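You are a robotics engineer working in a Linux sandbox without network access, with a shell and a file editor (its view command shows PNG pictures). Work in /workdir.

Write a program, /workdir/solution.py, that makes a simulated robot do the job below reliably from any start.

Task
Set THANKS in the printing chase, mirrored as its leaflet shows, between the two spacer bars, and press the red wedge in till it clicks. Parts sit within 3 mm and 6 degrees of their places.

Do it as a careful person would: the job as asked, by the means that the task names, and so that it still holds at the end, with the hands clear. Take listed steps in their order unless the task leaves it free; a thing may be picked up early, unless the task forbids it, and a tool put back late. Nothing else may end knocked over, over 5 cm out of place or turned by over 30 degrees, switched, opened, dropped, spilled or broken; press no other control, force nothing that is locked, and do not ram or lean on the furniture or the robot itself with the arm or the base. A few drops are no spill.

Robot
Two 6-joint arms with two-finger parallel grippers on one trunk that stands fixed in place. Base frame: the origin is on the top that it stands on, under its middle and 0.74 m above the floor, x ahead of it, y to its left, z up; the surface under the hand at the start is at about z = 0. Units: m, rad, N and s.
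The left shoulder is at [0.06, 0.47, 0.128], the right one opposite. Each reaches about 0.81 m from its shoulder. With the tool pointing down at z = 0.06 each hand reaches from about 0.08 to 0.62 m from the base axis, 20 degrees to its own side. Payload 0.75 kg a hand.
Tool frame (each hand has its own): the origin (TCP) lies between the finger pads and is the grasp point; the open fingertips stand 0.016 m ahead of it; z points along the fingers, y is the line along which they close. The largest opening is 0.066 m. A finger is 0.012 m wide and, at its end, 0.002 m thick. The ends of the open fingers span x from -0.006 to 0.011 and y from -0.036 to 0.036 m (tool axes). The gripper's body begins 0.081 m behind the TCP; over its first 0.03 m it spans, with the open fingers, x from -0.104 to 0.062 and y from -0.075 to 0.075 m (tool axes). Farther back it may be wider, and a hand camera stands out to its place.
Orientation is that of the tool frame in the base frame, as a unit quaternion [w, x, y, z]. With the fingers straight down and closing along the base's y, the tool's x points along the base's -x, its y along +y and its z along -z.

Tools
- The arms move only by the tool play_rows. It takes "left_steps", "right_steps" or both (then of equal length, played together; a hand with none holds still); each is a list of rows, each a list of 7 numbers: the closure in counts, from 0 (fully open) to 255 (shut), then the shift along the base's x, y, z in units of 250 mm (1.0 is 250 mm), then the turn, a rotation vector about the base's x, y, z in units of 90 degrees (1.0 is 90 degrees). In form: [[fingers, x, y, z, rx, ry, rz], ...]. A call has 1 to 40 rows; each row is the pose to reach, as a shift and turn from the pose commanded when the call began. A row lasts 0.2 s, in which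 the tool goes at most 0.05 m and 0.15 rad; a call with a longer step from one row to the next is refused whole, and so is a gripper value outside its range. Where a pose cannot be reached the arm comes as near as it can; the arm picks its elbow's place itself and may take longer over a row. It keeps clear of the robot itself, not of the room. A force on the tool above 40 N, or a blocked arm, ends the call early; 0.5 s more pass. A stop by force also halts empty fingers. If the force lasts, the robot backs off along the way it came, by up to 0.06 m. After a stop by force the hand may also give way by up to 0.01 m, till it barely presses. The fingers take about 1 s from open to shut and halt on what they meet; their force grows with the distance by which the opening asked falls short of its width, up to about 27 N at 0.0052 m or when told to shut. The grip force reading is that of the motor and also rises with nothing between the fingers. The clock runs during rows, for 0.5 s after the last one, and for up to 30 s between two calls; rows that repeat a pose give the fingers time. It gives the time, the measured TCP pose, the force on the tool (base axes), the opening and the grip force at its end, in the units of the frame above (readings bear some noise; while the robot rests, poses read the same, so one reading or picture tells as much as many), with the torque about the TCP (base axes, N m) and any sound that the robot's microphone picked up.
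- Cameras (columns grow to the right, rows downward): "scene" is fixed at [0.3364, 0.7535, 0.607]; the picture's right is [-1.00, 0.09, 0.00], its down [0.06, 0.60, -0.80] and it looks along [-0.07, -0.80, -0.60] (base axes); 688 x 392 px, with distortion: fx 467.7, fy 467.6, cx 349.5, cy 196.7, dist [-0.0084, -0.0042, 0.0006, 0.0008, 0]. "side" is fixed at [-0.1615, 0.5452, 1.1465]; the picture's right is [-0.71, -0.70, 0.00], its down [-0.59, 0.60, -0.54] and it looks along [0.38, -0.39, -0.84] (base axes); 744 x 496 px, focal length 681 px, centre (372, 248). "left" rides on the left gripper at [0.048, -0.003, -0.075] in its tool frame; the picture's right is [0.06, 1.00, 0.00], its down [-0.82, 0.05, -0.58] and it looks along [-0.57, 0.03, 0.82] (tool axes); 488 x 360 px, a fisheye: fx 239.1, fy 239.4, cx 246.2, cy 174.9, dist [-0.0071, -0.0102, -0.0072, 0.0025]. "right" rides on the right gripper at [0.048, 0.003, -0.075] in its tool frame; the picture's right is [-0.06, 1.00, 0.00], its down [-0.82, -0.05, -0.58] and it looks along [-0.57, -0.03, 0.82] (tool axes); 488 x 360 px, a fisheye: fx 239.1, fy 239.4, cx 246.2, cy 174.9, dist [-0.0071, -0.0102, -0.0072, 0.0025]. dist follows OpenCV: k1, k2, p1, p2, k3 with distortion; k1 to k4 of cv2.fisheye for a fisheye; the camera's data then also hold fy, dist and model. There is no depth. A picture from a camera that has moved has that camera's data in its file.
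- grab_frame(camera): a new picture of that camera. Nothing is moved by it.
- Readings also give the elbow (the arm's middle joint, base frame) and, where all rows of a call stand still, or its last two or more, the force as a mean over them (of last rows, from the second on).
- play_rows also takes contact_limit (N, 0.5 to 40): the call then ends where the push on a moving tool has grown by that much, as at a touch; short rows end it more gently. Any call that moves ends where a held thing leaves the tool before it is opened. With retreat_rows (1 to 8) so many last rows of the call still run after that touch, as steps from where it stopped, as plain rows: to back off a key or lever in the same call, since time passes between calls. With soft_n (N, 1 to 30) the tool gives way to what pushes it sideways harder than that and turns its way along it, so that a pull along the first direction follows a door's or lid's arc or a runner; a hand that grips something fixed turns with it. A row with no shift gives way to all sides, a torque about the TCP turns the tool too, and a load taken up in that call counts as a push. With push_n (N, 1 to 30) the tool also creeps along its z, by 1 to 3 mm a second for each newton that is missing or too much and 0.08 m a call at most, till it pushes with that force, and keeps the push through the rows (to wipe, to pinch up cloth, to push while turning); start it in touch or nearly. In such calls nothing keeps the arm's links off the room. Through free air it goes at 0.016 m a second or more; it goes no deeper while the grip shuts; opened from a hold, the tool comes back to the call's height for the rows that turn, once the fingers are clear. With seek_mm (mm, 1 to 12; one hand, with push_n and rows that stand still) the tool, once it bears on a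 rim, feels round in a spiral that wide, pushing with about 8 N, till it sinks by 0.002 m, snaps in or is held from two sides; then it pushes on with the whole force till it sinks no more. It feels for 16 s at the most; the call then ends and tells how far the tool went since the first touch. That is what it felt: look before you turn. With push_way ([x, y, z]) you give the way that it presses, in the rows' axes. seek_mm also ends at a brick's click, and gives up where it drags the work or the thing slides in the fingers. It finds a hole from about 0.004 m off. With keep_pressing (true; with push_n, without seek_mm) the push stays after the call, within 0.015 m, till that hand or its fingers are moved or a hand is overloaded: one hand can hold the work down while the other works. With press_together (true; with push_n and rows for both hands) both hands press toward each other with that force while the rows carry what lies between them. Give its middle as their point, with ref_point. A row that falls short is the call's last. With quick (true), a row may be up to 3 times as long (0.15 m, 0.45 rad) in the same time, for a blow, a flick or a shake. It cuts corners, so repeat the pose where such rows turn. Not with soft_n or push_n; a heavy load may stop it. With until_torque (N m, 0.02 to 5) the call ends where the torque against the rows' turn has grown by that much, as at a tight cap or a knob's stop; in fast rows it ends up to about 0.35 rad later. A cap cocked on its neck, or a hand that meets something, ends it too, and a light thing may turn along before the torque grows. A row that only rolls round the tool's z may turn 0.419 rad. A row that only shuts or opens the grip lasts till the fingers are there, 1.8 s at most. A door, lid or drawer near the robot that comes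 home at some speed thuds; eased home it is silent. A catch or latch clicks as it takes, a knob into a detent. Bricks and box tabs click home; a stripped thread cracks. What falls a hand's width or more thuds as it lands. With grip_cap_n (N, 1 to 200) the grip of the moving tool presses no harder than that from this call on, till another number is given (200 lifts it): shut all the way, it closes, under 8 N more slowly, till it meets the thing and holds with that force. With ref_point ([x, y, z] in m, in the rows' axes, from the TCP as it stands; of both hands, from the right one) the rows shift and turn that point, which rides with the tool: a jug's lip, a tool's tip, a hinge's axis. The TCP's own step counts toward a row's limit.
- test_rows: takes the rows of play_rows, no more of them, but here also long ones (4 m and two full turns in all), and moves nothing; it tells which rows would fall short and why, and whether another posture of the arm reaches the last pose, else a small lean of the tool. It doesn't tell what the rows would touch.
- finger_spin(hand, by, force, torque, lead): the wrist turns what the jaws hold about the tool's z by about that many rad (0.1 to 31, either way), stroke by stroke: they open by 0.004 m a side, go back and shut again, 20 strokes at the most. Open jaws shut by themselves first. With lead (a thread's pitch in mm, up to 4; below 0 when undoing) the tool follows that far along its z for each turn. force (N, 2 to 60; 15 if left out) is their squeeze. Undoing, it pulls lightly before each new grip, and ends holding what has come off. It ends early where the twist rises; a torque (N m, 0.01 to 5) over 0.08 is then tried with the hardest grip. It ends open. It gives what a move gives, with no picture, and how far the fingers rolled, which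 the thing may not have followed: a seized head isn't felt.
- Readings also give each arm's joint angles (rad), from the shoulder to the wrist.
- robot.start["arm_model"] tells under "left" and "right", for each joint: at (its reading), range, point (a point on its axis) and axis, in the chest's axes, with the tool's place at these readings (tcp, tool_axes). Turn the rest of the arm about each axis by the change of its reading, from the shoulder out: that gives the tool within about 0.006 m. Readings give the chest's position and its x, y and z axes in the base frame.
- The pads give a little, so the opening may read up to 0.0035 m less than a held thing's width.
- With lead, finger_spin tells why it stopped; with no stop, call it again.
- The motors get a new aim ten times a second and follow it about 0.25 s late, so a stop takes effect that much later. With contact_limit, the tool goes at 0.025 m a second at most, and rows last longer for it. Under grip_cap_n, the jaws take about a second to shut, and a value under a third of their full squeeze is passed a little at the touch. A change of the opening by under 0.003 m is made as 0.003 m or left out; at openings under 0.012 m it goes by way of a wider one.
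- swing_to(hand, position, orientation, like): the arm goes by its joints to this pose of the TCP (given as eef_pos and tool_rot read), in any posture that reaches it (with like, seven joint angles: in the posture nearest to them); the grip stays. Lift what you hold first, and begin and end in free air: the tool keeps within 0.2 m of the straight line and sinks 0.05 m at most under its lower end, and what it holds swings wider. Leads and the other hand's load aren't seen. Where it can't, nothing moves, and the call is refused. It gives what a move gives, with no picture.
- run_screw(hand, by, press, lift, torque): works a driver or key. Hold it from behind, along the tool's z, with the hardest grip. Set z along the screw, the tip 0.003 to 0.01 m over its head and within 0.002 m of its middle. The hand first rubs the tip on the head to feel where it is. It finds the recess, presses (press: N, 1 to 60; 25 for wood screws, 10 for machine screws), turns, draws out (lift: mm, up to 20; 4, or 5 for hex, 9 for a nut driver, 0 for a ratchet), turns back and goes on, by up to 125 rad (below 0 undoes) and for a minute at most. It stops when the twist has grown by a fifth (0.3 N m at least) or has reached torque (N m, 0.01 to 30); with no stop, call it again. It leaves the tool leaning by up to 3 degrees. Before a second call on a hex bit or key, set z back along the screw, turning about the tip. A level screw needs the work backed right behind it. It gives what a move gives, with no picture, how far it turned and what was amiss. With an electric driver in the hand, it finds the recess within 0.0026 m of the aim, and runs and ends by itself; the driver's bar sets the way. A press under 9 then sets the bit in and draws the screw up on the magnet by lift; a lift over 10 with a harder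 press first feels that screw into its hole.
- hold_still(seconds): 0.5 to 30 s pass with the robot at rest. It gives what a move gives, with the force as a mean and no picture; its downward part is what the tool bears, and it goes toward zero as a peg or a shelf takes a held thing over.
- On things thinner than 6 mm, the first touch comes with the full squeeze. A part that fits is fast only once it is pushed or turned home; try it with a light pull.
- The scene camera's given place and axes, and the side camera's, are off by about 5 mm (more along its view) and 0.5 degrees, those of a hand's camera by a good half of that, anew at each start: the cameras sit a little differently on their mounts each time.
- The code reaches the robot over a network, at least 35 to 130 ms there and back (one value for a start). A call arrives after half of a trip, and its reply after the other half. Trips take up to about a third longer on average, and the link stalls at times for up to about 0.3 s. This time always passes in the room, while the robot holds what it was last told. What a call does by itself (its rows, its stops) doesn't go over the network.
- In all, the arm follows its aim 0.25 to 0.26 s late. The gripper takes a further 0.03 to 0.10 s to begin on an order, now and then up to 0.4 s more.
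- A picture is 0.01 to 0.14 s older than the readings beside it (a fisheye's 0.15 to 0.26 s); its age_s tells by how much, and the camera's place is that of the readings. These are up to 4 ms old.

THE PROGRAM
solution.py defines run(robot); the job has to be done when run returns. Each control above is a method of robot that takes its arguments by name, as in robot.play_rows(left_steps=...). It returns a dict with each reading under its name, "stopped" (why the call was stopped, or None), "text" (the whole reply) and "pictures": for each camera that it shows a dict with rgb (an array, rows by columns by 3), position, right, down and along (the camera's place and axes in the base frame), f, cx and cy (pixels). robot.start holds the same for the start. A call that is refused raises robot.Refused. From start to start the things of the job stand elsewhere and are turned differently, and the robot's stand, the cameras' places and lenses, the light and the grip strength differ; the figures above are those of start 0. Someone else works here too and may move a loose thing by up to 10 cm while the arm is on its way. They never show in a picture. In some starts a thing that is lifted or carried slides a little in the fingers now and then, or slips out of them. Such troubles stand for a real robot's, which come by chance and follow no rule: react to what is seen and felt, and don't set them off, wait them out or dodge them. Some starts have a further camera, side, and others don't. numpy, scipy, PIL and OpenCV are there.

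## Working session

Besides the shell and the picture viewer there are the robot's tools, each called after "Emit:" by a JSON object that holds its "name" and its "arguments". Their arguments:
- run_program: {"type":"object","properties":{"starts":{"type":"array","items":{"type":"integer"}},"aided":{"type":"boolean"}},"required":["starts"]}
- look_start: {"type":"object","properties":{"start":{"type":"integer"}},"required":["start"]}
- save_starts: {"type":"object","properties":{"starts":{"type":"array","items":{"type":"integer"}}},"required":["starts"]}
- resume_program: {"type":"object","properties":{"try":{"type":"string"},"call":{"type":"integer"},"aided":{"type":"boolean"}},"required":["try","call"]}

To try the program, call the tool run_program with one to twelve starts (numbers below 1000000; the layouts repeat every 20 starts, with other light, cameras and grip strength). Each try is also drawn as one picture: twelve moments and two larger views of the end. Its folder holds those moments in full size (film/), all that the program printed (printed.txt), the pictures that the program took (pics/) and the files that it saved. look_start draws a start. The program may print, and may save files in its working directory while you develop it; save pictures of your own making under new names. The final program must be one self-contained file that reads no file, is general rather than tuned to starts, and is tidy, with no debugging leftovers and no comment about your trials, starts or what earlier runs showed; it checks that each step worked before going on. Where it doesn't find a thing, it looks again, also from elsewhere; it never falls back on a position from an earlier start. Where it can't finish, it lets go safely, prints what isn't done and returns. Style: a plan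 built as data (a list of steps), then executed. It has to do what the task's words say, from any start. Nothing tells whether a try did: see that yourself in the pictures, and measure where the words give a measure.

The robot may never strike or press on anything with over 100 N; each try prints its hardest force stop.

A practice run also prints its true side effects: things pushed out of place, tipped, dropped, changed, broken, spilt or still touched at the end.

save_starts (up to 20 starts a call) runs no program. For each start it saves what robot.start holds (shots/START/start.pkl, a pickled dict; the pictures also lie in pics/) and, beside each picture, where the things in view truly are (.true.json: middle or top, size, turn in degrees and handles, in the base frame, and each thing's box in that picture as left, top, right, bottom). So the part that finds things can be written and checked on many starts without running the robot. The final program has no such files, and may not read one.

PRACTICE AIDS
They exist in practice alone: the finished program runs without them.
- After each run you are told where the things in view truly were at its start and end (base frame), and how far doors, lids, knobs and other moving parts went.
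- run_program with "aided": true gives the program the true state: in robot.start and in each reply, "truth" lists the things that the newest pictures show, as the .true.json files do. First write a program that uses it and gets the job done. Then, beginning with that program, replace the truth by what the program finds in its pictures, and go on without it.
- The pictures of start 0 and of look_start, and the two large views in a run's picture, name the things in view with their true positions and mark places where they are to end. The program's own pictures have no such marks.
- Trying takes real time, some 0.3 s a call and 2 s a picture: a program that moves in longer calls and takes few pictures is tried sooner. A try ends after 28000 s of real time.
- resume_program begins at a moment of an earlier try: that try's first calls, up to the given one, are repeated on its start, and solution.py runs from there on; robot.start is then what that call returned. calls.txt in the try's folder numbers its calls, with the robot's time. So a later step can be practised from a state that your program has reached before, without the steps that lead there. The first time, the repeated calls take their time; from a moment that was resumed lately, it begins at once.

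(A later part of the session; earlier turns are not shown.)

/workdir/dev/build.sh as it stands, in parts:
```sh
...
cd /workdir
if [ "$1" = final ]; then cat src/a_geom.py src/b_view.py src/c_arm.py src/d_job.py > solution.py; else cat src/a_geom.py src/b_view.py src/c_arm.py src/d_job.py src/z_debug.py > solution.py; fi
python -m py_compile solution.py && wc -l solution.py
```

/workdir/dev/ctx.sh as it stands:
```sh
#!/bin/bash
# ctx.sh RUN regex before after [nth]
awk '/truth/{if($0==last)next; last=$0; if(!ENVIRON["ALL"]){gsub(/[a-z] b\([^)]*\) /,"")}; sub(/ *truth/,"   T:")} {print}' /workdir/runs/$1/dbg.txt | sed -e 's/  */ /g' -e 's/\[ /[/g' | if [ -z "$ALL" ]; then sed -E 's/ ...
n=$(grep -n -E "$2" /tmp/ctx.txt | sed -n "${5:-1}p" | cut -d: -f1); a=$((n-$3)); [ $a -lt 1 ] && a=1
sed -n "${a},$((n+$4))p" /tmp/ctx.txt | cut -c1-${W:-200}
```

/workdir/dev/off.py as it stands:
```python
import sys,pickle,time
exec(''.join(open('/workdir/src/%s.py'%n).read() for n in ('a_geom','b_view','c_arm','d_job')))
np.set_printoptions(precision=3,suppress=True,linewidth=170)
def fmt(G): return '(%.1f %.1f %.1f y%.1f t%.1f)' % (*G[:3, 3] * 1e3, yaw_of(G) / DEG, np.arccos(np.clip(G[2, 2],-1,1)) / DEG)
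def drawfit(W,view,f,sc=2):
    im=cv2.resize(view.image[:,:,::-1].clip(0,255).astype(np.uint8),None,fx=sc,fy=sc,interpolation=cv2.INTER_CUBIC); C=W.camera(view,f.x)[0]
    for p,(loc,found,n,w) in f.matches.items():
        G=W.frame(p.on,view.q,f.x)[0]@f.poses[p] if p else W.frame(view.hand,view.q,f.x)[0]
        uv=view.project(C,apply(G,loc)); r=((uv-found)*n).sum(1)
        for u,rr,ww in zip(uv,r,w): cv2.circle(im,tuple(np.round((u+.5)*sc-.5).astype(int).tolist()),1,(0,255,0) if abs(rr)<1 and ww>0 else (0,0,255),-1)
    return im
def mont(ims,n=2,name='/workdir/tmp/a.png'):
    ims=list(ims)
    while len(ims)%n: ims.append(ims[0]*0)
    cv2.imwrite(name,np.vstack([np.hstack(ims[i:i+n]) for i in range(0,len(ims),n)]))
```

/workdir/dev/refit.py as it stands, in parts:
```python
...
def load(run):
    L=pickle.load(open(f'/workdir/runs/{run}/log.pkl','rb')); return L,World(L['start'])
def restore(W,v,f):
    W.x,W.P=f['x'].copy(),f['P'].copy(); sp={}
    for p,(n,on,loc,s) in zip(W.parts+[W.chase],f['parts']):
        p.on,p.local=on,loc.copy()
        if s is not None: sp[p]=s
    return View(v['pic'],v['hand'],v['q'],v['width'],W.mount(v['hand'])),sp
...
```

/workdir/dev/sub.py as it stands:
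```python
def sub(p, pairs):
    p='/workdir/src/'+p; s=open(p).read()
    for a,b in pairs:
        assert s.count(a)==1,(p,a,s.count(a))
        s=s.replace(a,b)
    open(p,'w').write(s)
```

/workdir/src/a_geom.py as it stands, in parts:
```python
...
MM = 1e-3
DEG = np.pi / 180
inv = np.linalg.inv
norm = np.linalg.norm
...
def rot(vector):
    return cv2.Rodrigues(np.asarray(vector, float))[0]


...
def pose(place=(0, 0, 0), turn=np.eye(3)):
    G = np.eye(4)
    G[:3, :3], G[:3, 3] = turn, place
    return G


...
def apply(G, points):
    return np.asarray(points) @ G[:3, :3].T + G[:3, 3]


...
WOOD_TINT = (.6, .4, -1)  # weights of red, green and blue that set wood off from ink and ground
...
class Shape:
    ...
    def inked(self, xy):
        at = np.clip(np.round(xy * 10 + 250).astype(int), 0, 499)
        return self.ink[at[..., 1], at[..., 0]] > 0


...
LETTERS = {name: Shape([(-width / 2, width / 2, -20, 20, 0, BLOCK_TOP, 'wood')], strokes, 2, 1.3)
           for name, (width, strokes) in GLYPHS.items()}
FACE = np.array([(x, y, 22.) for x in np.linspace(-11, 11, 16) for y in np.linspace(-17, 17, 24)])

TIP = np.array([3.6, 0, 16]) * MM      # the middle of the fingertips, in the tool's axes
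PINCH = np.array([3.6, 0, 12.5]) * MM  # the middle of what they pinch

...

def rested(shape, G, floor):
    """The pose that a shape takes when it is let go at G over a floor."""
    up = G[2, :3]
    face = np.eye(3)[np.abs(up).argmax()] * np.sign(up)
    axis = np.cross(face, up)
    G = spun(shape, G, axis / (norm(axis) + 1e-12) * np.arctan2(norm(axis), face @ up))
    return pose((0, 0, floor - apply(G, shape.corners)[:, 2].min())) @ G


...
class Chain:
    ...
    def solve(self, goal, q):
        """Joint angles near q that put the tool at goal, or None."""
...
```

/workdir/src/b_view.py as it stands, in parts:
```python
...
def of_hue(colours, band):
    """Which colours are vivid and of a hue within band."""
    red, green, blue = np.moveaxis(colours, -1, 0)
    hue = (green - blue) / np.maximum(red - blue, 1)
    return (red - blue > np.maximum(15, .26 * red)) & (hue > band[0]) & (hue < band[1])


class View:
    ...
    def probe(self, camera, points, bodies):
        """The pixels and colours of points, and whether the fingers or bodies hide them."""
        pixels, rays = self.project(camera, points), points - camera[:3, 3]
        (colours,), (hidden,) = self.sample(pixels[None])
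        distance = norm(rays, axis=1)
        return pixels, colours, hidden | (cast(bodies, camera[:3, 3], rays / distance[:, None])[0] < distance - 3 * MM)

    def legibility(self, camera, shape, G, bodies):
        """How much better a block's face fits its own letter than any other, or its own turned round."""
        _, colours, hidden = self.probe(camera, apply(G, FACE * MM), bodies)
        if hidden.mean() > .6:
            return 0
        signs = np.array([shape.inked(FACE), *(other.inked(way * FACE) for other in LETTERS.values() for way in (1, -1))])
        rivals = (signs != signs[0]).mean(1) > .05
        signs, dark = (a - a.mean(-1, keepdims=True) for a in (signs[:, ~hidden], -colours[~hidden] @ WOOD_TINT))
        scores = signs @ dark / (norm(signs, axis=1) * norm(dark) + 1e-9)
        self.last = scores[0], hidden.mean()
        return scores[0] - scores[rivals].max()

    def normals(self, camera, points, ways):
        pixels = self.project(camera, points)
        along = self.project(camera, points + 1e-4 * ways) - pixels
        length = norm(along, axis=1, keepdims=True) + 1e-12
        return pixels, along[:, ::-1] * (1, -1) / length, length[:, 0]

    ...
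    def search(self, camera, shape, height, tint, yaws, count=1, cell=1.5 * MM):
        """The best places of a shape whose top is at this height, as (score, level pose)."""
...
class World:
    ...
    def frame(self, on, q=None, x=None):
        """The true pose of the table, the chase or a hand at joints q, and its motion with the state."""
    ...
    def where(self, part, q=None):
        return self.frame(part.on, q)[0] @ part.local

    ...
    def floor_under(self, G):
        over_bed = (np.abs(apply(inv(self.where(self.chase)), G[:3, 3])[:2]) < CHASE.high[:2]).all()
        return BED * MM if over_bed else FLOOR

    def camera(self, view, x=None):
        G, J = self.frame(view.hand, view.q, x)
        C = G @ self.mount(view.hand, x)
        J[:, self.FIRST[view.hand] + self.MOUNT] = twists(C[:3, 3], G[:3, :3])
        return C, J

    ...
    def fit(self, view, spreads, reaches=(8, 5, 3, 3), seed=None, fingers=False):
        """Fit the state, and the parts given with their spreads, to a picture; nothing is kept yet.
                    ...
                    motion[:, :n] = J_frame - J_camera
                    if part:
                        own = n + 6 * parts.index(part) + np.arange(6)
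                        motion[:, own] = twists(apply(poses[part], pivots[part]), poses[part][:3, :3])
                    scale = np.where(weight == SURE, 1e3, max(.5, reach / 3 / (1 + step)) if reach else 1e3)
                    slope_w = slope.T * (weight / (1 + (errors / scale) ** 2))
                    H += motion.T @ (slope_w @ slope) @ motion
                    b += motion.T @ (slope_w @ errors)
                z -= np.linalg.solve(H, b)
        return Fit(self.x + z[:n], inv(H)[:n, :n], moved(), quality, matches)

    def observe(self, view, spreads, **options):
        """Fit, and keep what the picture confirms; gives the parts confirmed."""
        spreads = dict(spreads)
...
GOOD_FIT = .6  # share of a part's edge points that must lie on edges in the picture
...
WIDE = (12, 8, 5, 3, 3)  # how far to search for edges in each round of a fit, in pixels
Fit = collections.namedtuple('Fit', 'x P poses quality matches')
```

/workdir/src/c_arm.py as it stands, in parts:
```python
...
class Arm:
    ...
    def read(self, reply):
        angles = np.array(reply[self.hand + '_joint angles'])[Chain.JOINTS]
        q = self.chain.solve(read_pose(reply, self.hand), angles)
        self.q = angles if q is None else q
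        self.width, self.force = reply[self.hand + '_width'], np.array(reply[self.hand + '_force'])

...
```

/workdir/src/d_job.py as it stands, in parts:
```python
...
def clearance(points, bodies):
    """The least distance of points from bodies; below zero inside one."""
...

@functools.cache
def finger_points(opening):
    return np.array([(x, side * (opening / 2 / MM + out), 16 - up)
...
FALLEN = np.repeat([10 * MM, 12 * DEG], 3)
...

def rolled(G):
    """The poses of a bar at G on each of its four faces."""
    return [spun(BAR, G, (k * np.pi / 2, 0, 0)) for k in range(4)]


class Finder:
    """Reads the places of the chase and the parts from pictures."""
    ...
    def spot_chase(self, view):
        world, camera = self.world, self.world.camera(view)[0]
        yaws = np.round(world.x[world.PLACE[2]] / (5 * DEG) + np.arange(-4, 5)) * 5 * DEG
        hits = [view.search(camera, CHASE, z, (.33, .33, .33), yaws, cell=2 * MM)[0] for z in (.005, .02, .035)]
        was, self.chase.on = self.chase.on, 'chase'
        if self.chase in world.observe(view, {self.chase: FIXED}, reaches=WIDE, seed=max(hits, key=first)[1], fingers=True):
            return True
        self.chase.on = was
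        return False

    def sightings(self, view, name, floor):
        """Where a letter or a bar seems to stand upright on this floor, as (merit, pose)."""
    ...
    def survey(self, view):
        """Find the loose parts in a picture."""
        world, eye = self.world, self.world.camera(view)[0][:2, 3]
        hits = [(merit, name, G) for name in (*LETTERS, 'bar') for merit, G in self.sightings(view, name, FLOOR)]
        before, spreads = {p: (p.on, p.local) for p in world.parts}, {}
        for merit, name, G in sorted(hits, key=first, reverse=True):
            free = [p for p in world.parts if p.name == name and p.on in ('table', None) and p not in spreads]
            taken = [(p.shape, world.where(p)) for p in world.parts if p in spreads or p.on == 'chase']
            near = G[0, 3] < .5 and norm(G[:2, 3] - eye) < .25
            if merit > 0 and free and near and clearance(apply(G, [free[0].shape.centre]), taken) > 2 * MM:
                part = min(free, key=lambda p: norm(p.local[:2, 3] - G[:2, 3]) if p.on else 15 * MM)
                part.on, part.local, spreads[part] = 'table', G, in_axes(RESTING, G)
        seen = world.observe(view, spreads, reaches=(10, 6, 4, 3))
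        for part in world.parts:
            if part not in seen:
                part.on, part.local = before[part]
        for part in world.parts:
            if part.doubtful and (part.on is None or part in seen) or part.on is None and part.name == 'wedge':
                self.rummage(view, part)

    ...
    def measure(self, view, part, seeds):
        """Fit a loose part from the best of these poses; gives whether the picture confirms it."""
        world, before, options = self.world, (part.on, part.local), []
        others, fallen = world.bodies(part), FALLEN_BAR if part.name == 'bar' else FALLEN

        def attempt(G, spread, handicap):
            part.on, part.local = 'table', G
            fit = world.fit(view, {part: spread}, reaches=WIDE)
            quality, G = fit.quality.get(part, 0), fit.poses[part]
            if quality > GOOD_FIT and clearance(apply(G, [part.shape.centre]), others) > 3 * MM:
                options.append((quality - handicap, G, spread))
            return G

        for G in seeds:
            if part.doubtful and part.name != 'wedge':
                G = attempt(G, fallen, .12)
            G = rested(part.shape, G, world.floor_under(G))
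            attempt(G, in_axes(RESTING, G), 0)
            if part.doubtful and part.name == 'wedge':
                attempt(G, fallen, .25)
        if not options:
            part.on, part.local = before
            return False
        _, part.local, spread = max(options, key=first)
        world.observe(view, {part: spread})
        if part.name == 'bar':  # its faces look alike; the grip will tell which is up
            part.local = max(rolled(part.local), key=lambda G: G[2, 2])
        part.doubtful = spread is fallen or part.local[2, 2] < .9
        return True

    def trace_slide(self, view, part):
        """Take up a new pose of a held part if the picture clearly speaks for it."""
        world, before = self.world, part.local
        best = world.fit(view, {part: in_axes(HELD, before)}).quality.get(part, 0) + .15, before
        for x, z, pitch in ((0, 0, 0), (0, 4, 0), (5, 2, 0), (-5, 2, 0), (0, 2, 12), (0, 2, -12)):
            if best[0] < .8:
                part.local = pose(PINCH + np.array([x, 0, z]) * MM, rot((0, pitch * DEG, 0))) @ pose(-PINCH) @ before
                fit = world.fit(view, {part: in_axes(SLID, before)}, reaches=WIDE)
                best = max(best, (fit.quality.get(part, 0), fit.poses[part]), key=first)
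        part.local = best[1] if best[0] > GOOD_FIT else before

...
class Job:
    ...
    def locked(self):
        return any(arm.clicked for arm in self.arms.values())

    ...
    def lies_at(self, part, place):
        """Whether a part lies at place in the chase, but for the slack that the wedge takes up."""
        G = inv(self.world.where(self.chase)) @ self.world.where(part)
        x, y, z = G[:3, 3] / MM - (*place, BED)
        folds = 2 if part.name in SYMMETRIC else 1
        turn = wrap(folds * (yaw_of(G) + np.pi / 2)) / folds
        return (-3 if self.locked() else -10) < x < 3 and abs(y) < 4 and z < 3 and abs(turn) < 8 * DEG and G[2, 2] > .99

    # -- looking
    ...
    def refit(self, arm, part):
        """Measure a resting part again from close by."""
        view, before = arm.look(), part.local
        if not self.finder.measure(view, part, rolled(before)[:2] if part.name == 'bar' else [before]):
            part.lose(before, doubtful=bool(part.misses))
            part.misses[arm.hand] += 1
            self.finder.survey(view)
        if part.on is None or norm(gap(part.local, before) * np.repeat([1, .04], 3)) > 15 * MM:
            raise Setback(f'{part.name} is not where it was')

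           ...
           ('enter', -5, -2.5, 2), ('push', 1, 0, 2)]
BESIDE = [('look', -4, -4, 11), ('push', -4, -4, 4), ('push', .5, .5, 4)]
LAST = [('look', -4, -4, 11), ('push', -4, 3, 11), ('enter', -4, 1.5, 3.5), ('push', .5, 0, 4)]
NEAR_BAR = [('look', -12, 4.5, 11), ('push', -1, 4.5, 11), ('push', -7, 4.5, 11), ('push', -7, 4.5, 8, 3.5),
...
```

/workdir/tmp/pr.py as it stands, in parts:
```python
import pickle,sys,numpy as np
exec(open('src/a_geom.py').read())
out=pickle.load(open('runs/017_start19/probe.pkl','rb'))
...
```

```bash
cd /workdir; grep -nE 'SETBACK|^>> step|^> (pick|set_down|release|inspect|locate)' runs/028_start1/dbg.txt | cut -c1-170 | sed -n 1,90p
```

```text
1:>> step 0 calibrate the left arm call 0
22:>> step 1 look over the type call 18
37:>> step 2 calibrate the right arm call 27
57:>> step 3 look over the spacers call 45
67:>> step 4 set the far bar call 54
68:> locate bar
69:> locate bar
70:> pick ('bar', '(332.9 -158.1 1.7 y-2.7 t0.1)', 'right', '(-32.4 0.0 25.5 y180.0 t0.0)', 0.026, 0.3)
119:> release (37.5 -0.5 13.6 y90.3 t0.4)
125:>> step 5 set S call 92
126:> locate S
127:> locate S
130:> pick ('S', '(321.3 303.7 4.2 y-107.2 t0.0)', 'left', '(3.6 0.0 29.5 y180.0 t0.0)', 0.052, 0.4)
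163:> release (10.3 73.4 16.0 y-90.1 t0.2)
169:>> step 6 set K call 120
170:> locate K
171:> locate K
172:> pick ('K', '(264.2 329.5 5.7 y-98.3 t0.0)', 'left', '(3.6 0.0 29.5 y180.0 t0.0)', 0.052, 0.3)
211:> release (10.2 45.5 15.1 y-90.4 t0.3)
218:>> step 7 set N call 147
219:> locate N
220:> locate N
221:> pick ('N', '(311.9 249.0 5.2 y-106.5 t0.0)', 'left', '(3.6 0.0 29.5 y180.0 t0.0)', 0.052, 0.3)
250:> release (8.1 14.7 13.9 y-90.5 t0.5)
258:>> step 8 set A call 170
259:> locate A
260:> locate A
261:> pick ('A', '(405.7 247.8 5.0 y-176.8 t0.0)', 'left', '(-3.6 0.0 29.5 y0.0 t0.0)', 0.052, 0.2)
279:!! SETBACK A slipped out of the left hand
281:>> step 8 set A call 184
282:> locate A
317:> locate A
319:> pick ('A', '(338.6 -32.6 24.4 y-86.9 t89.8)', 'left', '(-21.5 0.0 22.5 y180.0 t60.0)', 0.052, 8.6)
348:> set_down 
364:> release (-145.7 -8.2 8.2 y-90.1 t20.4)
369:> locate A
370:> pick ('A', '(185.7 -2.9 3.0 y-89.8 t0.0)', 'left', '(3.6 0.0 29.5 y180.0 t0.0)', 0.052, 5.1)
404:!! SETBACK A is not where it was
405:>> step 8 set A call 225
406:> locate A
407:> locate A
410:> pick ('A', '(188.3 -16.2 22.9 y88.7 t0.3)', 'right', '(-13.4 0.0 -5.6 y0.0 t30.0)', 0.052, 33.2)
426:> set_down 
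434:> release (-110.6 -19.1 23.4 y-88.9 t75.5)
438:> locate A
442:> pick ('A', '(221.2 -9.4 17.0 y-88.5 t90.0)', 'left', '(-19.5 0.0 25.9 y180.0 t60.0)', 0.052, 10.2)
464:> set_down 
472:> release (-110.3 -6.9 5.2 y-89.9 t16.8)
476:> locate A
480:> pick ('A', '(221.5 -0.6 3.0 y-89.4 t0.0)', 'right', '(-3.6 0.0 29.5 y0.0 t0.0)', 0.052, 5.1)
530:> release (9.8 -13.6 17.1 y-89.9 t0.4)
537:>> step 9 set H call 310
538:> locate H
539:> locate H
542:> pick ('H', '(381.7 176.3 5.2 y-92.3 t0.0)', 'left', '(-7.6 0.0 29.5 y0.0 t0.0)', 0.052, 1.5)
575:> release (9.4 -43.8 14.5 y-90.1 t0.2)
583:>> step 10 set T call 337
584:> locate T
585:> locate T
590:> pick ('T', '(188.0 56.2 2.5 y-157.8 t0.0)', 'right', '(-3.6 0.0 29.5 y0.0 t0.0)', 0.052, 0.3)
637:> release (9.1 -71.5 13.4 y-89.7 t0.4)
645:>> step 11 set the near bar call 373
646:> locate bar
647:> locate bar
648:> pick ('bar', '(328.8 -207.0 4.1 y-2.8 t0.1)', 'right', '(-32.4 0.0 25.5 y180.0 t0.0)', 0.026, 0.2)
701:> release (-22.0 -1.8 15.8 y90.3 t0.5)
709:>> step 12 check the loose forme call 408
710:> inspect 
727:!! SETBACK not seen in place: A
728:>> step 8 set A call 421
729:> locate A
766:> locate A
767:> pick ('A', '(341.5 -2.6 11.0 y90.0 t0.1)', 'right', '(3.6 0.0 29.5 y180.0 t0.0)', 0.052, 18.3)
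796:!! SETBACK A slipped out of the right hand
798:>> step 8 set A call 441
799:> locate A
831:> locate A
832:> pick ('A', '(576.7 -80.6 22.2 y176.6 t87.4)', 'right', '(17.4 22.5 10.5 y-45.0 t90.0)', 0.033, 33.3)
841:!! SETBACK A is not where it was
842:>> step 8 set A call 450
843:> locate A
907:> locate A
908:> pick ('A', '(594.2 -109.6 24.4 y-161.6 t0.0)', 'right', '(14.0 0.0 -8.6 y0.0 t45.0)', 0.052, 44.8)
935:!! SETBACK A is not where it was
936:>> step 8 set A call 468
937:> locate A
938:> locate A
943:> pick ('A', '(634.5 202.4 15.9 y19.1 t21.1)', 'left', '(0.0 -11.1 -11.4 y-90.0 t45.0)', 0.04, 63.5)
946:!! SETBACK the left arm stopped: stopped in row 26 (left hand): the force on the tool passed its limit at 42 N (the readings are from after the stop); the commanded p
948:>> step 8 set A call 475
```

```bash
cd /workdir; dev/ctx.sh 028_start8 '^> insert \(.H' 0 24
```

```text
> insert ('H', 'right')
 T: spa(37 0 20 y90 t0) chase [0.34, -0.09, 0.01] -90.0
 c316 mv r 10 (350.5 -130.5 81.7 y-90.2 t1.0) err [1.76 2.11 4.68] [0.64 -0.07 -0.38] F [5.4 6.7 0.3] w 38.9 HELD H d [-2 -1 0] tilt 1 est 1
 c317 v60 H 0.82/152 (2.0 -0.3 29.0 y0.4 t0.4) =(9.0 -44.7 52.9 y-90.7 t0.9)
 c317 v60 chase 0.96/304 [340.64 -88.91 0.12] | bar 0.86/118 (38.2 -1.0 12.1 y90.1 t0.1) | H 0.82/152 (2.0 -0.3 29.0 y0.4 t0.4) =(9.5 -45.2 52.7 y-90.6 t0.9)
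 T: spa(37 0 20 y90 t0) chase [0.34, -0.09, 0.01] -90.0
 c318 mv r 6 (348.6 -133.3 51.6 y-89.5 t0.6) err [0.58 0.69 -0.44] [0.07 0.17 -0.04] F [0.7 0.8 2.2] w 38.9 HELD H d [-3 -3 0] tilt 0 est 0
 c319 v61 H 0.96/147 (2.0 -0.2 29.2 y0.4 t0.5) =(7.3 -48.1 22.3 y-90.0 t0.3)
 c319 v61 chase 0.97/270 [340.56 -88.93 0.1 ] | bar 0.81/89 (38.4 -2.1 12.1 y90.3 t0.1) | H 0.96/147 (2.0 -0.2 29.2 y0.4 t0.5) =(7.4 -48.2 22.6 y-89.9 t0.4)
 T: spa(37 0 20 y90 t0) chase [0.34, -0.09, 0.01] -90.0
 c320 mv r 3 (348.2 -133.8 45.5 y-89.5 t0.6) err [0.23 0.33 0.25] [0.05 -0.21 -0. ] F [1.2 1.6 2.1] w 38.9 HELD H d [-2 -2 -1] tilt 0 est 0
 T: spa(37 0 20 y90 t0) chase [0.34, -0.09, 0.01] -90.0
 c321 mv r 2 (350.7 -132.6 43.2 y-89.3 t0.6) err [-1.79 -2.96 -2.05] [-0.48 0.02 0.18] F [-5.3 -5.9 0.3] w 38.9 HELD H d [-3 -2 0] tilt 1 est 1
 T: spa(37 0 20 y90 t0) chase [0.34, -0.09, 0.01] -90.0
 c322 mv r 2 (350.5 -132.4 42.4 y-89.3 t0.7) err [-1.99 -2.75 -2.85] [-0.58 0.28 0.24] F [-2.6 -4.6 -1.1] w 38.9 HELD H d [-2 -3 -1] tilt 1 est 1
> release (9.8 -45.6 13.2 y-89.8 t0.6)
 T: spa(38 0 20 y90 t0) chase [0.34, -0.09, 0.01] -90.0
 c323 still 85 {} w 43.9 (348.3 -130.0 42.3 y-89.2 t0.7) [-2.4 -2.4 -0.2]
 T: spa(38 0 20 y90 t0) chase [0.34, -0.09, 0.01] -90.0
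 c324 mv r 3 (347.0 -132.4 63.1 y-89.0 t1.2) err [-1.34 -2.5 -2.91] [-0.55 0.26 0.18] F [-0.2 -0.9 -3.9] w 43.9 
 c325 still 0 {} w 65.9 (348.4 -131.2 65.2 y-89.3 t0.6) [2.7 2.1 -2. ]
 c326 v62 chase 0.93/385 [340.52 -88.81 0.09] | bar 0.83/137 (38.5 -0.9 12.1 y90.4 t0.2)
> inspect ['H']
 c327 mv r 2 (339.4 -126.2 95.2 y-89.7 t0.3) err [-1.12 -0.97 -0.76] [-0.16 0.19 0.34] F [-0.9 0. -4.3] w 65.9 
 c328 still 0 {} w 65.9 (339.5 -126.1 95.6 y-89.7 t0.2) [-0.3 -0.5 -3.6]
```

```bash
cd /workdir; cat > dev/blank.py <<'EOF'
exec(open('/workdir/dev/refit.py').read().split("if __name__")[0])
from multiprocessing import Pool
g=np.linspace(-.7,.7,6)
def faces(view,C,shape,G,bodies):
    out=[]
    for axis in range(3):
        for s in (1,-1):
            if axis==2 and s==1: continue
            n=s*np.eye(3)[axis]; pts=shape.middles[0]+shape.halves[0]*np.array([np.roll((s,a,b),axis) for a in g for b in g])
            P=apply(G,pts); to=C[:3,3]-P.mean(0); c=(G[:3,:3]@n)@to/norm(to)
            if c<.3: continue
            _,col,hid=view.probe(C,P,bodies)
            if hid.mean()>.5: continue
            out.append((of_hue(col[~hid],shape.hues).mean(),of_hue(col[~hid],(.25,.8)).mean(),c,(G[:3,:3]@n)[2],np.median(col[~hid],0).round()))
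    return out
def one(run):
    L,W=load(run); out=[]
    for i,v in enumerate(L['views']):
        for fi,f0 in enumerate(v.get('fits',[])):
            if fi!=len(v['fits'])-1: continue
            view,sp=restore(W,v,f0)
            if not any(p.name in LETTERS for p in sp): continue
            f=W.fit(view,sp,**f0['k']); C=W.camera(view,f.x)[0]
            poses={p:W.frame(p.on,view.q,f.x)[0]@f.poses.get(p,p.local) for p in W.parts+[W.chase] if p.on in('table','chase',view.hand)}
            bodies=[(p.shape,G) for p,G in poses.items()]
            for p,q in f.quality.items():
                if p and p.name in LETTERS and q>.6:
                    for r in faces(view,C,p.shape,poses[p],bodies): out.append((*r,p.name,p.on,run,i,poses[p][2,2]))
    return out
if __name__=='__main__':
    R=sum(Pool(6).map(one,sys.argv[1:]),[])
    for name,sel in (('upright',lambda r:r[-1]>.9),('other',lambda r:r[-1]<=.9)):
        a=sorted([r for r in R if sel(r)],key=lambda r:r[1]); print(name,len(a),np.percentile([r[0] for r in a],[0,1,5,25,50]),np.percentile([r[1] for r in a],[0,1,5,25,50]))
        for r in a[:25]: print('  %.2f %.2f cos %.2f up %.2f'%r[:4],*r[4:9],'%.2f'%r[9])
EOF
nproc; time python dev/blank.py 028_start1 028_start2 028_start5 028_start6 028_start7 028_start8
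```

```text
2
upright 144 [0.4   0.724 0.833 1.    1.   ] [0.5   0.724 0.833 1.    1.   ]
  0.40 0.50 cos 0.52 up -0.00 [115.  97. 101.] T table 028_start2 47 1.00
  0.67 0.67 cos 0.67 up -0.00 [47. 39. 31.] N chase 028_start1 53 1.00
  0.80 0.80 cos 0.31 up 0.00 [80. 61. 47.] S chase 028_start1 30 1.00
  0.80 0.80 cos 0.41 up 0.00 [76. 61. 45.] S chase 028_start1 77 1.00
  0.80 0.80 cos 0.39 up 0.00 [82. 64. 50.] S chase 028_start5 93 1.00
  0.80 0.80 cos 0.47 up 0.00 [68. 55. 40.] S chase 028_start8 64 1.00
  0.83 0.83 cos 0.47 up 0.00 [113.  92.  68.] T table 028_start5 17 1.00
  0.83 0.83 cos 0.70 up -0.00 [121. 100.  75.] T table 028_start5 60 1.00
  0.83 0.83 cos 0.38 up -0.00 [93. 77. 59.] T table 028_start6 9 1.00
  0.83 0.83 cos 0.35 up -0.00 [113.  95.  76.] T table 028_start7 9 1.00
  0.83 0.83 cos 0.35 up 0.00 [104.  82.  59.] T right 028_start7 67 1.00
  0.86 0.86 cos 0.33 up 0.01 [90. 69. 50.] T right 028_start1 68 1.00
  0.89 0.89 cos 0.66 up 0.00 [109.  88.  63.] T table 028_start5 53 1.00
  0.89 0.89 cos 0.62 up -0.00 [49. 38. 28.] S chase 028_start8 88 1.00
  0.92 0.92 cos 0.48 up 0.00 [118.  95.  70.] T table 028_start5 52 1.00
  0.92 0.92 cos 0.44 up -0.00 [107.  86.  68.] T table 028_start6 17 1.00
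  0.88 0.92 cos 0.40 up -0.00 [76. 59. 44.] S chase 028_start7 41 1.00
  0.94 0.94 cos 1.00 up 0.36 [92. 77. 59.] A left 028_start1 46 0.93
  0.94 0.94 cos 0.64 up 0.00 [108.  88.  65.] T table 028_start5 51 1.00
  0.94 0.94 cos 0.64 up -0.00 [49. 38. 27.] S chase 028_start8 33 1.00
  0.94 0.94 cos 0.63 up -0.00 [48. 37. 26.] S chase 028_start8 41 1.00
  0.94 0.94 cos 0.63 up -0.00 [51. 39. 28.] S chase 028_start8 49 1.00
  0.94 0.94 cos 0.64 up -0.00 [52. 41. 29.] S chase 028_start8 57 1.00
  0.97 0.97 cos 0.46 up -0.00 [86. 70. 54.] S chase 028_start1 50 1.00
  0.97 0.97 cos 0.53 up 0.00 [117.  93.  68.] T table 028_start5 50 1.00
other 26 [0.222 0.238 0.332 0.708 1.   ] [0.222 0.319 0.625 1.    1.   ]
  0.22 0.22 cos 0.96 up 1.00 [167. 146. 144.] H table 028_start5 68 -1.00
  0.47 0.61 cos 1.00 up 0.26 [56. 43. 39.] H right 028_start8 69 -0.26
  0.50 0.67 cos 0.96 up 1.00 [134. 106.  91.] H table 028_start8 66 -1.00
  0.53 0.67 cos 0.98 up 1.00 [131. 104.  88.] H table 028_start8 67 -1.00
  0.50 0.67 cos 0.99 up 1.00 [110.  89.  78.] H table 028_start8 68 -1.00
  0.29 0.71 cos 0.63 up 0.99 [102.  63.  52.] A table 028_start1 82 -0.05
  1.00 1.00 cos 0.95 up 1.00 [247. 200. 159.] A table 028_start1 43 -0.00
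  1.00 1.00 cos 0.99 up 1.00 [247. 203. 159.] A table 028_start1 44 -0.05
  1.00 1.00 cos 0.98 up 0.94 [220. 180. 142.] A table 028_start1 45 -0.33
  1.00 1.00 cos 0.34 up 0.00 [100.  81.  62.] A table 028_start1 47 -1.00
  1.00 1.00 cos 0.89 up 1.00 [172. 136. 102.] A table 028_start1 47 -1.00
  1.00 1.00 cos 0.97 up 1.00 [220. 177. 143.] A table 028_start1 48 -1.00
  1.00 1.00 cos 0.99 up 1.00 [200. 161. 130.] A table 028_start1 49 -1.00
  1.00 1.00 cos 0.99 up 0.26 [130. 105.  80.] A right 028_start1 50 -0.26
  1.00 1.00 cos 0.96 up 1.00 [219. 173. 133.] A table 028_start1 51 0.01
  1.00 1.00 cos 0.99 up 1.00 [223. 176. 136.] A table 028_start1 52 0.00
  0.61 1.00 cos 0.72 up -0.11 [104.  74.  57.] A table 028_start1 82 -0.05
  1.00 1.00 cos 0.94 up 1.00 [217. 170. 130.] H table 028_start8 70 0.00
  1.00 1.00 cos 0.97 up 1.00 [228. 180. 139.] H table 028_start8 71 0.00
  1.00 1.00 cos 0.98 up 1.00 [236. 186. 145.] H table 028_start8 72 0.00
  1.00 1.00 cos 0.95 up 1.00 [195. 152. 113.] H table 028_start8 74 -1.00
  1.00 1.00 cos 0.97 up 1.00 [217. 173. 135.] H table 028_start8 75 -1.00
  1.00 1.00 cos 0.99 up 1.00 [200. 160. 125.] H table 028_start8 76 -1.00
  1.00 1.00 cos 0.99 up 0.26 [122.  96.  71.] H right 028_start8 77 -0.26
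  1.00 1.00 cos 0.94 up 1.00 [235. 191. 153.] H table 028_start8 78 0.01
real	0m23.391s
user	0m44.202s
sys	0m1.031s
```

```bash
cd /workdir; cp -r src src_v3; python - <<'EOF'
exec(open('/workdir/dev/sub.py').read())
sub('a_geom.py',[
("""def rested(shape, G, floor):
    \"\"\"The pose that a shape takes when it is let go at G over a floor.\"\"\"
    up = G[2, :3]
    face = np.eye(3)[np.abs(up).argmax()] * np.sign(up)
    axis = np.cross(face, up)
""","""def upper_face(G):
    return np.eye(3)[np.abs(G[2, :3]).argmax()] * np.sign(G[2, :3])


def rested(shape, G, floor):
    \"\"\"The pose that a shape takes when it is let go at G over a floor.\"\"\"
    face, up = upper_face(G), G[2, :3]
    axis = np.cross(face, up)
"""),
("""FACE = np.array([(x, y, 22.) for x in np.linspace(-11, 11, 16) for y in np.linspace(-17, 17, 24)])
""","""FACE = np.array([(x, y, 22.) for x in np.linspace(-11, 11, 16) for y in np.linspace(-17, 17, 24)])
SIGNS = np.array([shape.inked(way * FACE) for shape in LETTERS.values() for way in (1, -1)])
LATTICE = np.array(list(itertools.product(np.linspace(-.7, .7, 6), repeat=3)))
"""),
])
s=open('/workdir/src/b_view.py').read()
a=s.index("    def legibility("); b=s.index("    def normals(")
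s=s[:a]+'''    def bears_out(self, camera, shape, G, bodies):
        """Whether a block's upper face is bare, or reads as its own letter rather than any other or turned round."""
        face = upper_face(G)
        points = FACE * MM if face[2] > 0 else shape.centre + shape.halves[0] * np.where(face, face, LATTICE)
        _, colours, hidden = self.probe(camera, apply(G, points), bodies)
        if hidden.mean() > .6:
            return True
        if face[2] <= 0:
            return of_hue(colours[~hidden], shape.hues).mean() > .8
        signs = np.vstack([shape.inked(FACE), SIGNS[(SIGNS != shape.inked(FACE)).mean(1) > .05]])[:, ~hidden]
        signs = signs - signs.mean(1, keepdims=True)
        return (signs @ colours[~hidden] @ WOOD_TINT / (norm(signs, axis=1) + 1e-9)).argmin() == 0

'''+s[b:]
open('/workdir/src/b_view.py','w').write(s)
sub('b_view.py',[
("""                z -= np.linalg.solve(H, b)
        return Fit(""","""                z -= np.linalg.solve(H, b)
        for part in quality:
            if part and part.name in LETTERS and quality[part] > GOOD_FIT:
                quality[part] *= view.bears_out(C, part.shape, poses[part], bodies)
        return Fit("""),
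])
EOF
sed -n '/def fit/,/return Fit/p' src/b_view.py | tail -25
```

```text
                for part, (local, found, normals, weight) in matches.items():
                    G, J_frame = frames[part.on if part else view.hand]
                    points = apply(poses.get(part, G), local)
                    pixels = view.project(C, points)
                    errors = ((pixels - found) * normals).sum(1)
                    slope = np.array([((view.project(C, points + e) - pixels) * normals).sum(1)
                                      for e in 1e-6 * np.eye(3)]).T / 1e-6
                    slack = np.maximum(1, .7 * MM * norm(slope, axis=1)) * np.where(weight == SURE, 3, 1)
                    fits = (np.abs(errors) < slack) & (weight > 0)
                    quality[part] = fits.mean() * fits[weight == SURE].all()
                    slope = np.c_[slope, np.cross(points, slope)]
                    motion = np.zeros((6, len(z)))
                    motion[:, :n] = J_frame - J_camera
                    if part:
                        own = n + 6 * parts.index(part) + np.arange(6)
                        motion[:, own] = twists(apply(poses[part], pivots[part]), poses[part][:3, :3])
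                    scale = np.where(weight == SURE, 1e3, max(.5, reach / 3 / (1 + step)) if reach else 1e3)
                    slope_w = slope.T * (weight / (1 + (errors / scale) ** 2))
                    H += motion.T @ (slope_w @ slope) @ motion
                    b += motion.T @ (slope_w @ errors)
                z -= np.linalg.solve(H, b)
        for part in quality:
            if part and part.name in LETTERS and quality[part] > GOOD_FIT:
                quality[part] *= view.bears_out(C, part.shape, poses[part], bodies)
        return Fit(self.x + z[:n], inv(H)[:n, :n], moved(), quality, matches)
```

```bash
cd /workdir; grep -nE 'v(47|53|54) ' runs/028_start2/dbg.txt | cut -c1-260; grep -n 'pick (.T' runs/028_start2/dbg.txt;  grep -nE ' T [01]\.' runs/028_start2/dbg.txt | grep -oE 'v[0-9]+ | T [01]\.[^|]*' | paste - - | head -30; python - <<'EOF'
import cv2,numpy as np
ims=[cv2.imread('/workdir/runs/028_start2/v%03d.jpg'%i) for i in (47,53)]
cv2.imwrite('/workdir/tmp/a.png',np.hstack(ims))
EOF
```

```text
330:   c215 v47 H 0.05/190 (341.9 260.3 2.8 y-88.0 t0.0)
331:   c215 v47 H 0.88/190 (330.6 313.4 5.4 y-87.6 t0.1) | T 0.75/92 (259.1 199.3 3.2 y92.3 t0.0)
391:   c249 v53 T 0.67/150 (261.6 200.8 4.3 y92.4 t0.0)
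392:   c249 v53 T 0.67/150 (261.7 200.9 4.8 y92.5 t0.0)
395:   c252 v54 T 0.64/150 (262.0 200.7 4.0 y92.1 t0.1)
396:   c252 v54 T 0.63/150 (262.1 200.7 4.3 y92.1 t0.1)
387:> pick ('T', '(259.1 199.3 3.2 y92.3 t0.0)', 'left', '(-3.6 0.0 29.5 y0.0 t0.0)', 0.052, 5.2)
419:> pick ('T', '(217.5 -0.6 3.0 y-90.8 t0.0)', 'right', '(-3.6 0.0 29.5 y0.0 t0.0)', 0.052, 0.1)
v7 	 T 0.97/143 (274.5 206.6 5.3 y-86.4 t0.1) 
v8 	 T 0.99/146 (274.5 207.0 4.8 y-86.3 t0.1) 
v47 	 T 0.75/92 (259.1 199.3 3.2 y92.3 t0.0)
v53 	v53 
v54 	v54 
v55 	v55 
 T 0.79/119 (1.0 0.0 26.9 y0.1 t0.2) =(-119.0 -10.2 48.1 y-90.1 t0.6)	v55 
 T 0.79/119 (1.0 0.0 26.9 y0.1 t0.2) =(-118.9 -10.2 48.2 y-90.0 t0.6)	v56 
v56 	v57 
v57 	v58 
v58 	 T 0.75/106 (2.6 -0.4 28.4 y0.3 t0.3) =(9.6 -76.8 49.8 y-90.4 t0.5)
v58 	 T 0.75/106 (2.6 -0.5 28.4 y0.3 t0.3) =(9.6 -76.8 49.8 y-90.4 t0.5)
v59 	v59 
 T 0.85/102 (2.8 -0.4 28.2 y0.3 t0.2) =(7.9 -75.8 23.4 y-89.9 t0.1)	v60 
v60 	 T 0.85/103 (2.5 -0.2 28.7 y0.3 t0.2) =(6.5 -71.9 16.6 y-90.0 t0.4)
v61 	 T 0.89/127 (9.6 -72.8 11.9 y-90.1 t0.0) 
v64 	 T 0.74/130 (9.7 -73.1 11.9 y-89.7 t0.1) 
v64 	 T 0.74/130 (9.7 -73.1 11.9 y-89.7 t0.1) 
v64 	 T 0.74/130 (9.7 -73.1 11.9 y-89.7 t0.1) 
v65 	 T 0.75/136 (9.7 -73.0 12.0 y-89.8 t0.1) 
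v65 	 T 0.75/136 (9.7 -73.0 12.0 y-89.8 t0.1) 
v66 	 T 0.76/137 (9.7 -73.0 12.0 y-89.7 t0.1) 
v66 	 T 0.76/137 (9.7 -73.0 12.0 y-89.7 t0.1) 
v66 	 T 0.76/137 (9.7 -73.0 12.0 y-89.7 t0.1) 
v66 	 T 0.76/137 (9.7 -73.0 12.0 y-89.7 t0.1) 
v67 	 T 0.79/135 (9.7 -73.0 12.0 y-89.8 t0.1) 
v68 	 T 0.88/130 (9.2 -73.1 12.1 y-90.0 t0.1) 
v70 	 T 0.90/130 (9.2 -73.2 12.1 y-90.1 t0.1) 
v73 	 T 0.83/30 (9.6 -73.9 12.0 y-89.9 t0.0) 
v74 	 T 0.82/28 (9.8 -73.9 12.0 y-89.9 t0.0) 
```

View /workdir/tmp/a.png

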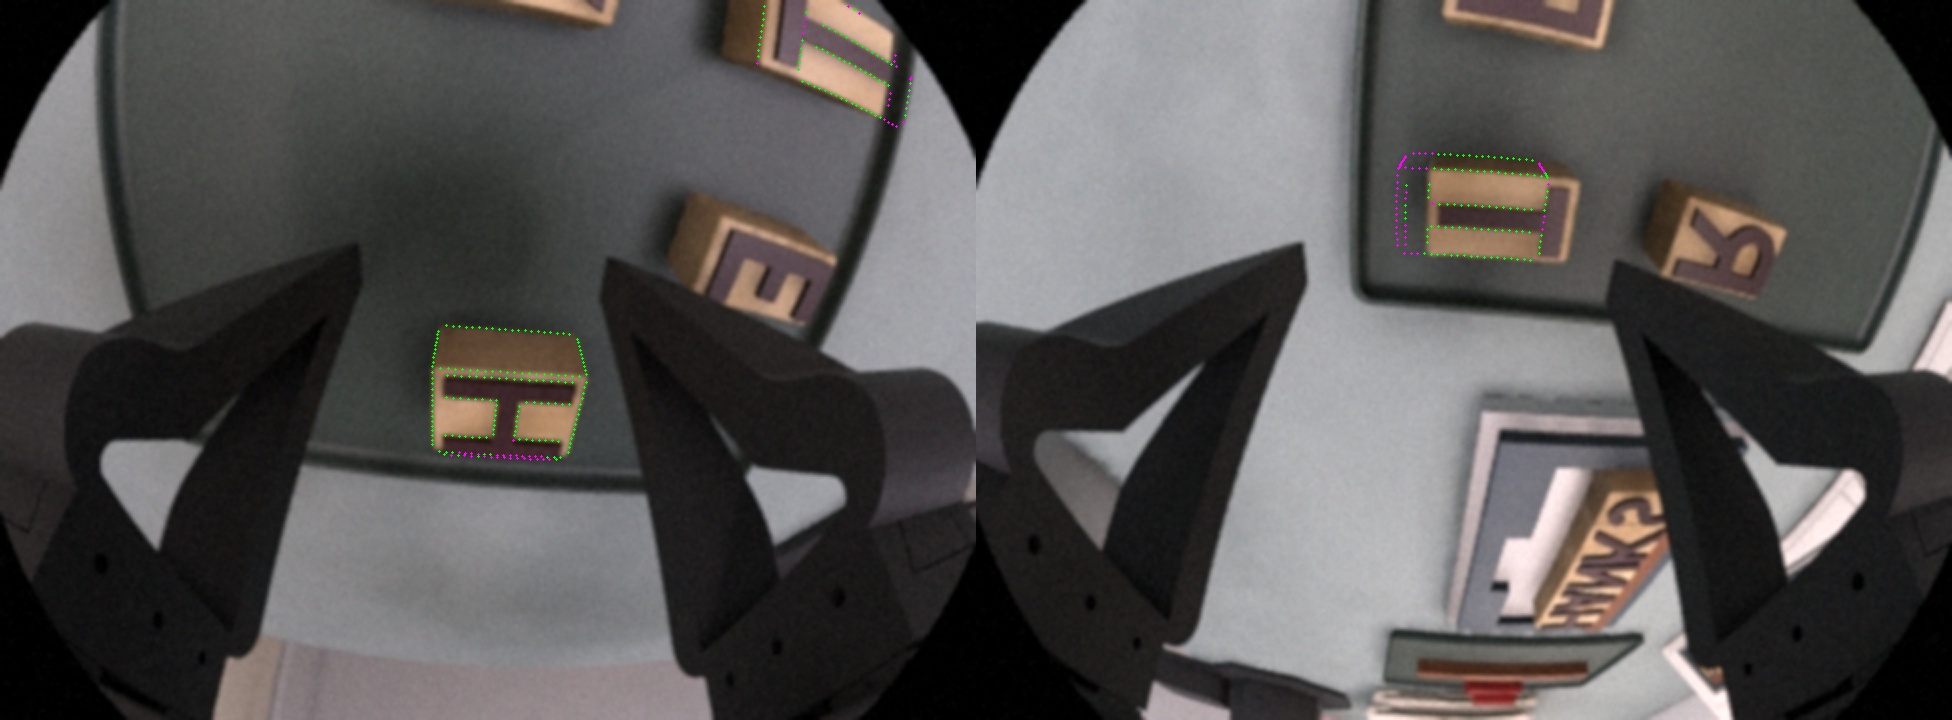

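```bash
cd /workdir; python - <<'EOF'
exec(open('/workdir/dev/sub.py').read())
sub('d_job.py',[
("""def rolled(G):""","""def plausible(G, camera):
    \"\"\"Whether a thing seen at G is near enough to be judged, and not a print on the leaflet.\"\"\"
    return G[0, 3] < .49 and norm(G[:2, 3] - camera[:2, 3]) < .22


def rolled(G):"""),
("""        world, eye = self.world, self.world.camera(view)[0][:2, 3]
""","""        world, camera = self.world, self.world.camera(view)[0]
"""),
("""            near = G[0, 3] < .5 and norm(G[:2, 3] - eye) < .25
            if merit > 0 and free and near and clearance(apply(G, [free[0].shape.centre]), taken) > 2 * MM:
""","""            if merit > 0 and free and plausible(G, camera) and is_clear(free[0].shape, G, taken):
"""),
("""@functools.cache
def finger_points""","""def is_clear(shape, G, bodies):
    return clearance(apply(G, [shape.centre]), bodies) > 3 * MM


@functools.cache
def finger_points"""),
("""            if quality > GOOD_FIT and clearance(apply(G, [part.shape.centre]), others) > 3 * MM:
""","""            if quality > GOOD_FIT and plausible(G, camera) and is_clear(part.shape, G, others):
"""),
("""        world, before, options = self.world, (part.on, part.local), []
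""","""        world, camera, before, options = self.world, self.world.camera(view)[0], (part.on, part.local), []
"""),
("""    def trace_slide(self""","""    def confirm(self, view, part):
        \"\"\"Measure a loose part where it is thought to be, unless it shows better elsewhere.\"\"\"
        seeds = rolled(part.local)[:2] if part.name == 'bar' else [part.local]
        if part.name in LETTERS:
            seeds += [G for merit, G in self.sightings(view, part.name, self.world.floor_under(part.local)) if merit > 0]
        return self.measure(view, part, seeds)

    def trace_slide(self"""),
("""        if not self.finder.measure(view, part, rolled(before)[:2] if part.name == 'bar' else [before]):
""","""        if not self.finder.confirm(view, part):
"""),
("""        return (-3 if self.locked() else -10) < x < 3 and abs(y) < 4 and z < 3 and abs(turn) < 8 * DEG and G[2, 2] > .99
""","""        level = z < 3 and G[2, 2] > .99
        return level and abs(turn) < 8 * DEG and (-3 if self.locked() else -10) < x < 3 and -7 < y < 4
"""),
("""BESIDE = [('look', -4, -4, 11), ('push', -4, -4, 4), ('push', .5, .5, 4)]
LAST = [('look', -4, -4, 11), ('push', -4, 3, 11), ('enter', -4, 1.5, 3.5), ('push', .5, 0, 4)]""",
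"""BESIDE = [('look', -8, -8, 11), ('push', -8, -8, 4), ('push', 1, 1.5, 4)]
LAST = [('look', -8, -8, 11), ('push', -4, 3, 11), ('enter', -4, 1.5, 3.5), ('push', 1, 0, 4)]"""),
])
EOF
cat > dev/t1.py <<'EOF'
exec(open('/workdir/dev/refit.py').read().split("if __name__")[0])
def case(run,i,name,how,fi=0,**attrs):
    L,W=load(run); v=L['views'][i]; view,sp=restore(W,v,v['fits'][fi]); F=Finder(W)
    p=[p for p in W.parts if p.name==name][0]; vars(p).update(attrs); b=p.local.copy(); t=time.time()
    getattr(F,how)(*((view,) if how=='survey' else (view,p)))
    tr=[t for t in v['truth'] if t['name']=='letter %s block'%name.lower() or name in t['name'] and len(name)>1]
    print(run,i,name,how,fmt(b),'->',p.on,fmt(p.local),'doubt',p.doubtful,'| truth',[(t['centre'],t['yaw'],t['tilt']) for t in tr],'%.1fs'%(time.time()-t))
    return L,W,view,p
if __name__=='__main__':
    case('028_start2',53,'T','confirm'); case('028_start2',54,'T','confirm')
    case('028_start8',66,'H','survey',doubtful=True,on=None)
    case('028_start5',68,'H','survey',doubtful=True,on=None)
    for i in (43,47,48,51): case('028_start1',i,'A','survey',doubtful=True,on=None)
    for i in (79,80,81,82,83,84): case('028_start1',i,'A','survey',doubtful=True,on=None)
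EOF
python dev/t1.py
```

```text
028_start2 53 T confirm (259.1 199.3 3.0 y92.3 t0.0) -> table (270.0 201.2 4.8 y-87.8 t0.0) doubt False | truth [([0.269, 0.199, 0.016], -88.0, 0)] 0.3s
028_start2 54 T confirm (261.7 200.9 3.0 y92.5 t0.0) -> table (270.2 201.0 4.1 y-88.1 t0.2) doubt False | truth [([0.269, 0.199, 0.016], -88.0, 0)] 0.2s
028_start8 66 H survey (347.1 -134.9 5.0 y-90.0 t0.0) -> table (347.2 -136.7 10.7 y-89.8 t0.1) doubt False | truth [([0.347, -0.137, 0.024], -90.0, 0)] 6.4s
028_start5 68 H survey (152.0 0.3 68.5 y0.8 t175.3) -> table (133.7 12.0 1.0 y-90.4 t0.0) doubt False | truth [([0.133, 0.013, 0.012], -90.0, 0)] 6.8s
028_start1 43 A survey (338.7 -6.4 48.8 y-89.7 t0.2) -> table (338.6 -32.6 24.4 y-86.9 t90.2) doubt True | truth [([0.346, -0.024, 0.026], -81.0, 90)] 7.6s
028_start1 47 A survey (185.7 -2.9 3.0 y-89.8 t0.0) -> table (188.3 -16.2 22.9 y88.7 t179.7) doubt True | truth [([0.197, -0.016, 0.012], -92.0, 180)] 3.2s
028_start1 48 A survey (188.3 -16.2 22.9 y88.7 t179.7) -> table (189.9 -14.8 24.4 y88.5 t179.7) doubt True | truth [([0.197, -0.016, 0.012], -92.0, 180)] 3.7s
028_start1 51 A survey (221.2 -9.4 17.0 y-88.5 t90.0) -> table (223.9 3.2 14.2 y-95.2 t90.2) doubt True | truth [([0.23, -0.005, 0.014], 112.0, 90)] 5.3s
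028_start1 79 A survey (341.2 -2.4 12.0 y-89.6 t0.0) -> table (341.5 -2.6 11.0 y90.0 t0.1) doubt False | truth [([0.35, -0.004, 0.024], 90.0, 0)] 7.8s
028_start1 80 A survey (341.5 -2.6 12.0 y90.0 t0.0) -> table (342.0 -1.8 11.1 y90.1 t0.0) doubt False | truth [([0.35, -0.004, 0.024], 90.0, 0)] 5.4s
028_start1 81 A survey (342.0 -1.8 12.0 y90.1 t0.0) -> table (341.7 -2.6 12.2 y90.2 t0.0) doubt False | truth [([0.35, -0.004, 0.024], 90.0, 0)] 2.4s
028_start1 82 A survey (334.2 -3.6 50.6 y-71.8 t0.5) -> None (334.2 -3.6 50.6 y-71.8 t0.5) doubt True | truth [([0.34, -0.004, 0.031], -92.0, 29)] 7.1s
028_start1 83 A survey (576.7 -80.6 22.2 y176.6 t92.6) -> None (576.7 -80.6 22.2 y176.6 t92.6) doubt True | truth [([0.34, -0.004, 0.031], -92.0, 29)] 2.1s
028_start1 84 A survey (576.7 -80.6 22.2 y176.6 t92.6) -> None (576.7 -80.6 22.2 y176.6 t92.6) doubt True | truth [([0.34, -0.004, 0.031], -92.0, 29)] 6.1s
```

```bash
cd /workdir; cat > dev/t2.py <<'EOF'
exec(open('/workdir/dev/refit.py').read().split("if __name__")[0])
L,W=load('028_start1'); v=L['views'][82]; view,sp=restore(W,v,v['fits'][0]); F=Finder(W)
p=[p for p in W.parts if p.name=='A'][0]; p.on=None; p.doubtful=True; C=W.camera(view)[0]; last=p.local.copy()
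print(fmt(C))
for tilt in (0,25):
  for a in np.arange(0,360,45)[:1 if not tilt else 8]*DEG:
    T=pose((*last[:2,3],.018),rot(tilt*DEG*np.array([np.cos(a),np.sin(a),0])))
    for sc,G in view.search(inv(T)@C,LETTERS['A'],.023,WOOD_TINT,np.arange(-180,180,10)*DEG):
        p.on='table'; p.local=T@G; f=W.fit(view,{p:FALLEN},reaches=WIDE)
        print(tilt,round(a/DEG),'%.2f'%sc,fmt(T@G),'->',f.quality.get(p),fmt(f.poses[p]))
cv2.imwrite('/workdir/tmp/a.png',drawfit(W,view,f))
EOF
python dev/t2.py
```

```text
(330.1 -75.0 201.6 y176.8 t144.4)
0 0 0.51 (334.0 -4.6 20.0 y-100.0 t0.0) -> 0.5 (321.4 -15.6 43.9 y-86.2 t33.1)
25 0 0.49 (333.8 3.4 23.5 y-101.0 t25.0) -> 0.5401459854014599 (327.2 0.1 19.2 y-94.7 t27.7)
25 45 0.52 (328.3 0.4 23.4 y-102.6 t25.0) -> 0.7777777777777778 (325.3 -3.9 21.8 y-91.1 t28.9)
25 90 0.59 (326.4 -5.0 23.8 y-90.0 t25.0) -> 0.7708333333333334 (325.2 -4.4 22.3 y-90.6 t29.1)
25 135 0.42 (321.2 -67.2 45.5 y-97.3 t25.0) -> 0.5070422535211268 (328.1 -61.3 62.4 y-92.0 t4.2)
25 180 0.41 (342.3 -55.9 44.6 y101.0 t25.0) -> 0.48299319727891155 (343.3 -53.0 57.6 y93.0 t9.8)
25 225 0.44 (317.1 57.4 -5.5 y-7.3 t25.0) -> 0.4909090909090909 (314.3 66.0 2.7 y-13.4 t10.6)
25 270 0.53 (343.3 -5.5 24.5 y-108.3 t25.0) -> 0.6589147286821705 (342.4 -1.2 15.1 y-106.6 t15.9)
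25 315 0.50 (360.6 -54.5 12.1 y102.6 t25.0) -> 0.4496124031007752 (357.1 -54.5 22.4 y97.0 t28.7)
```

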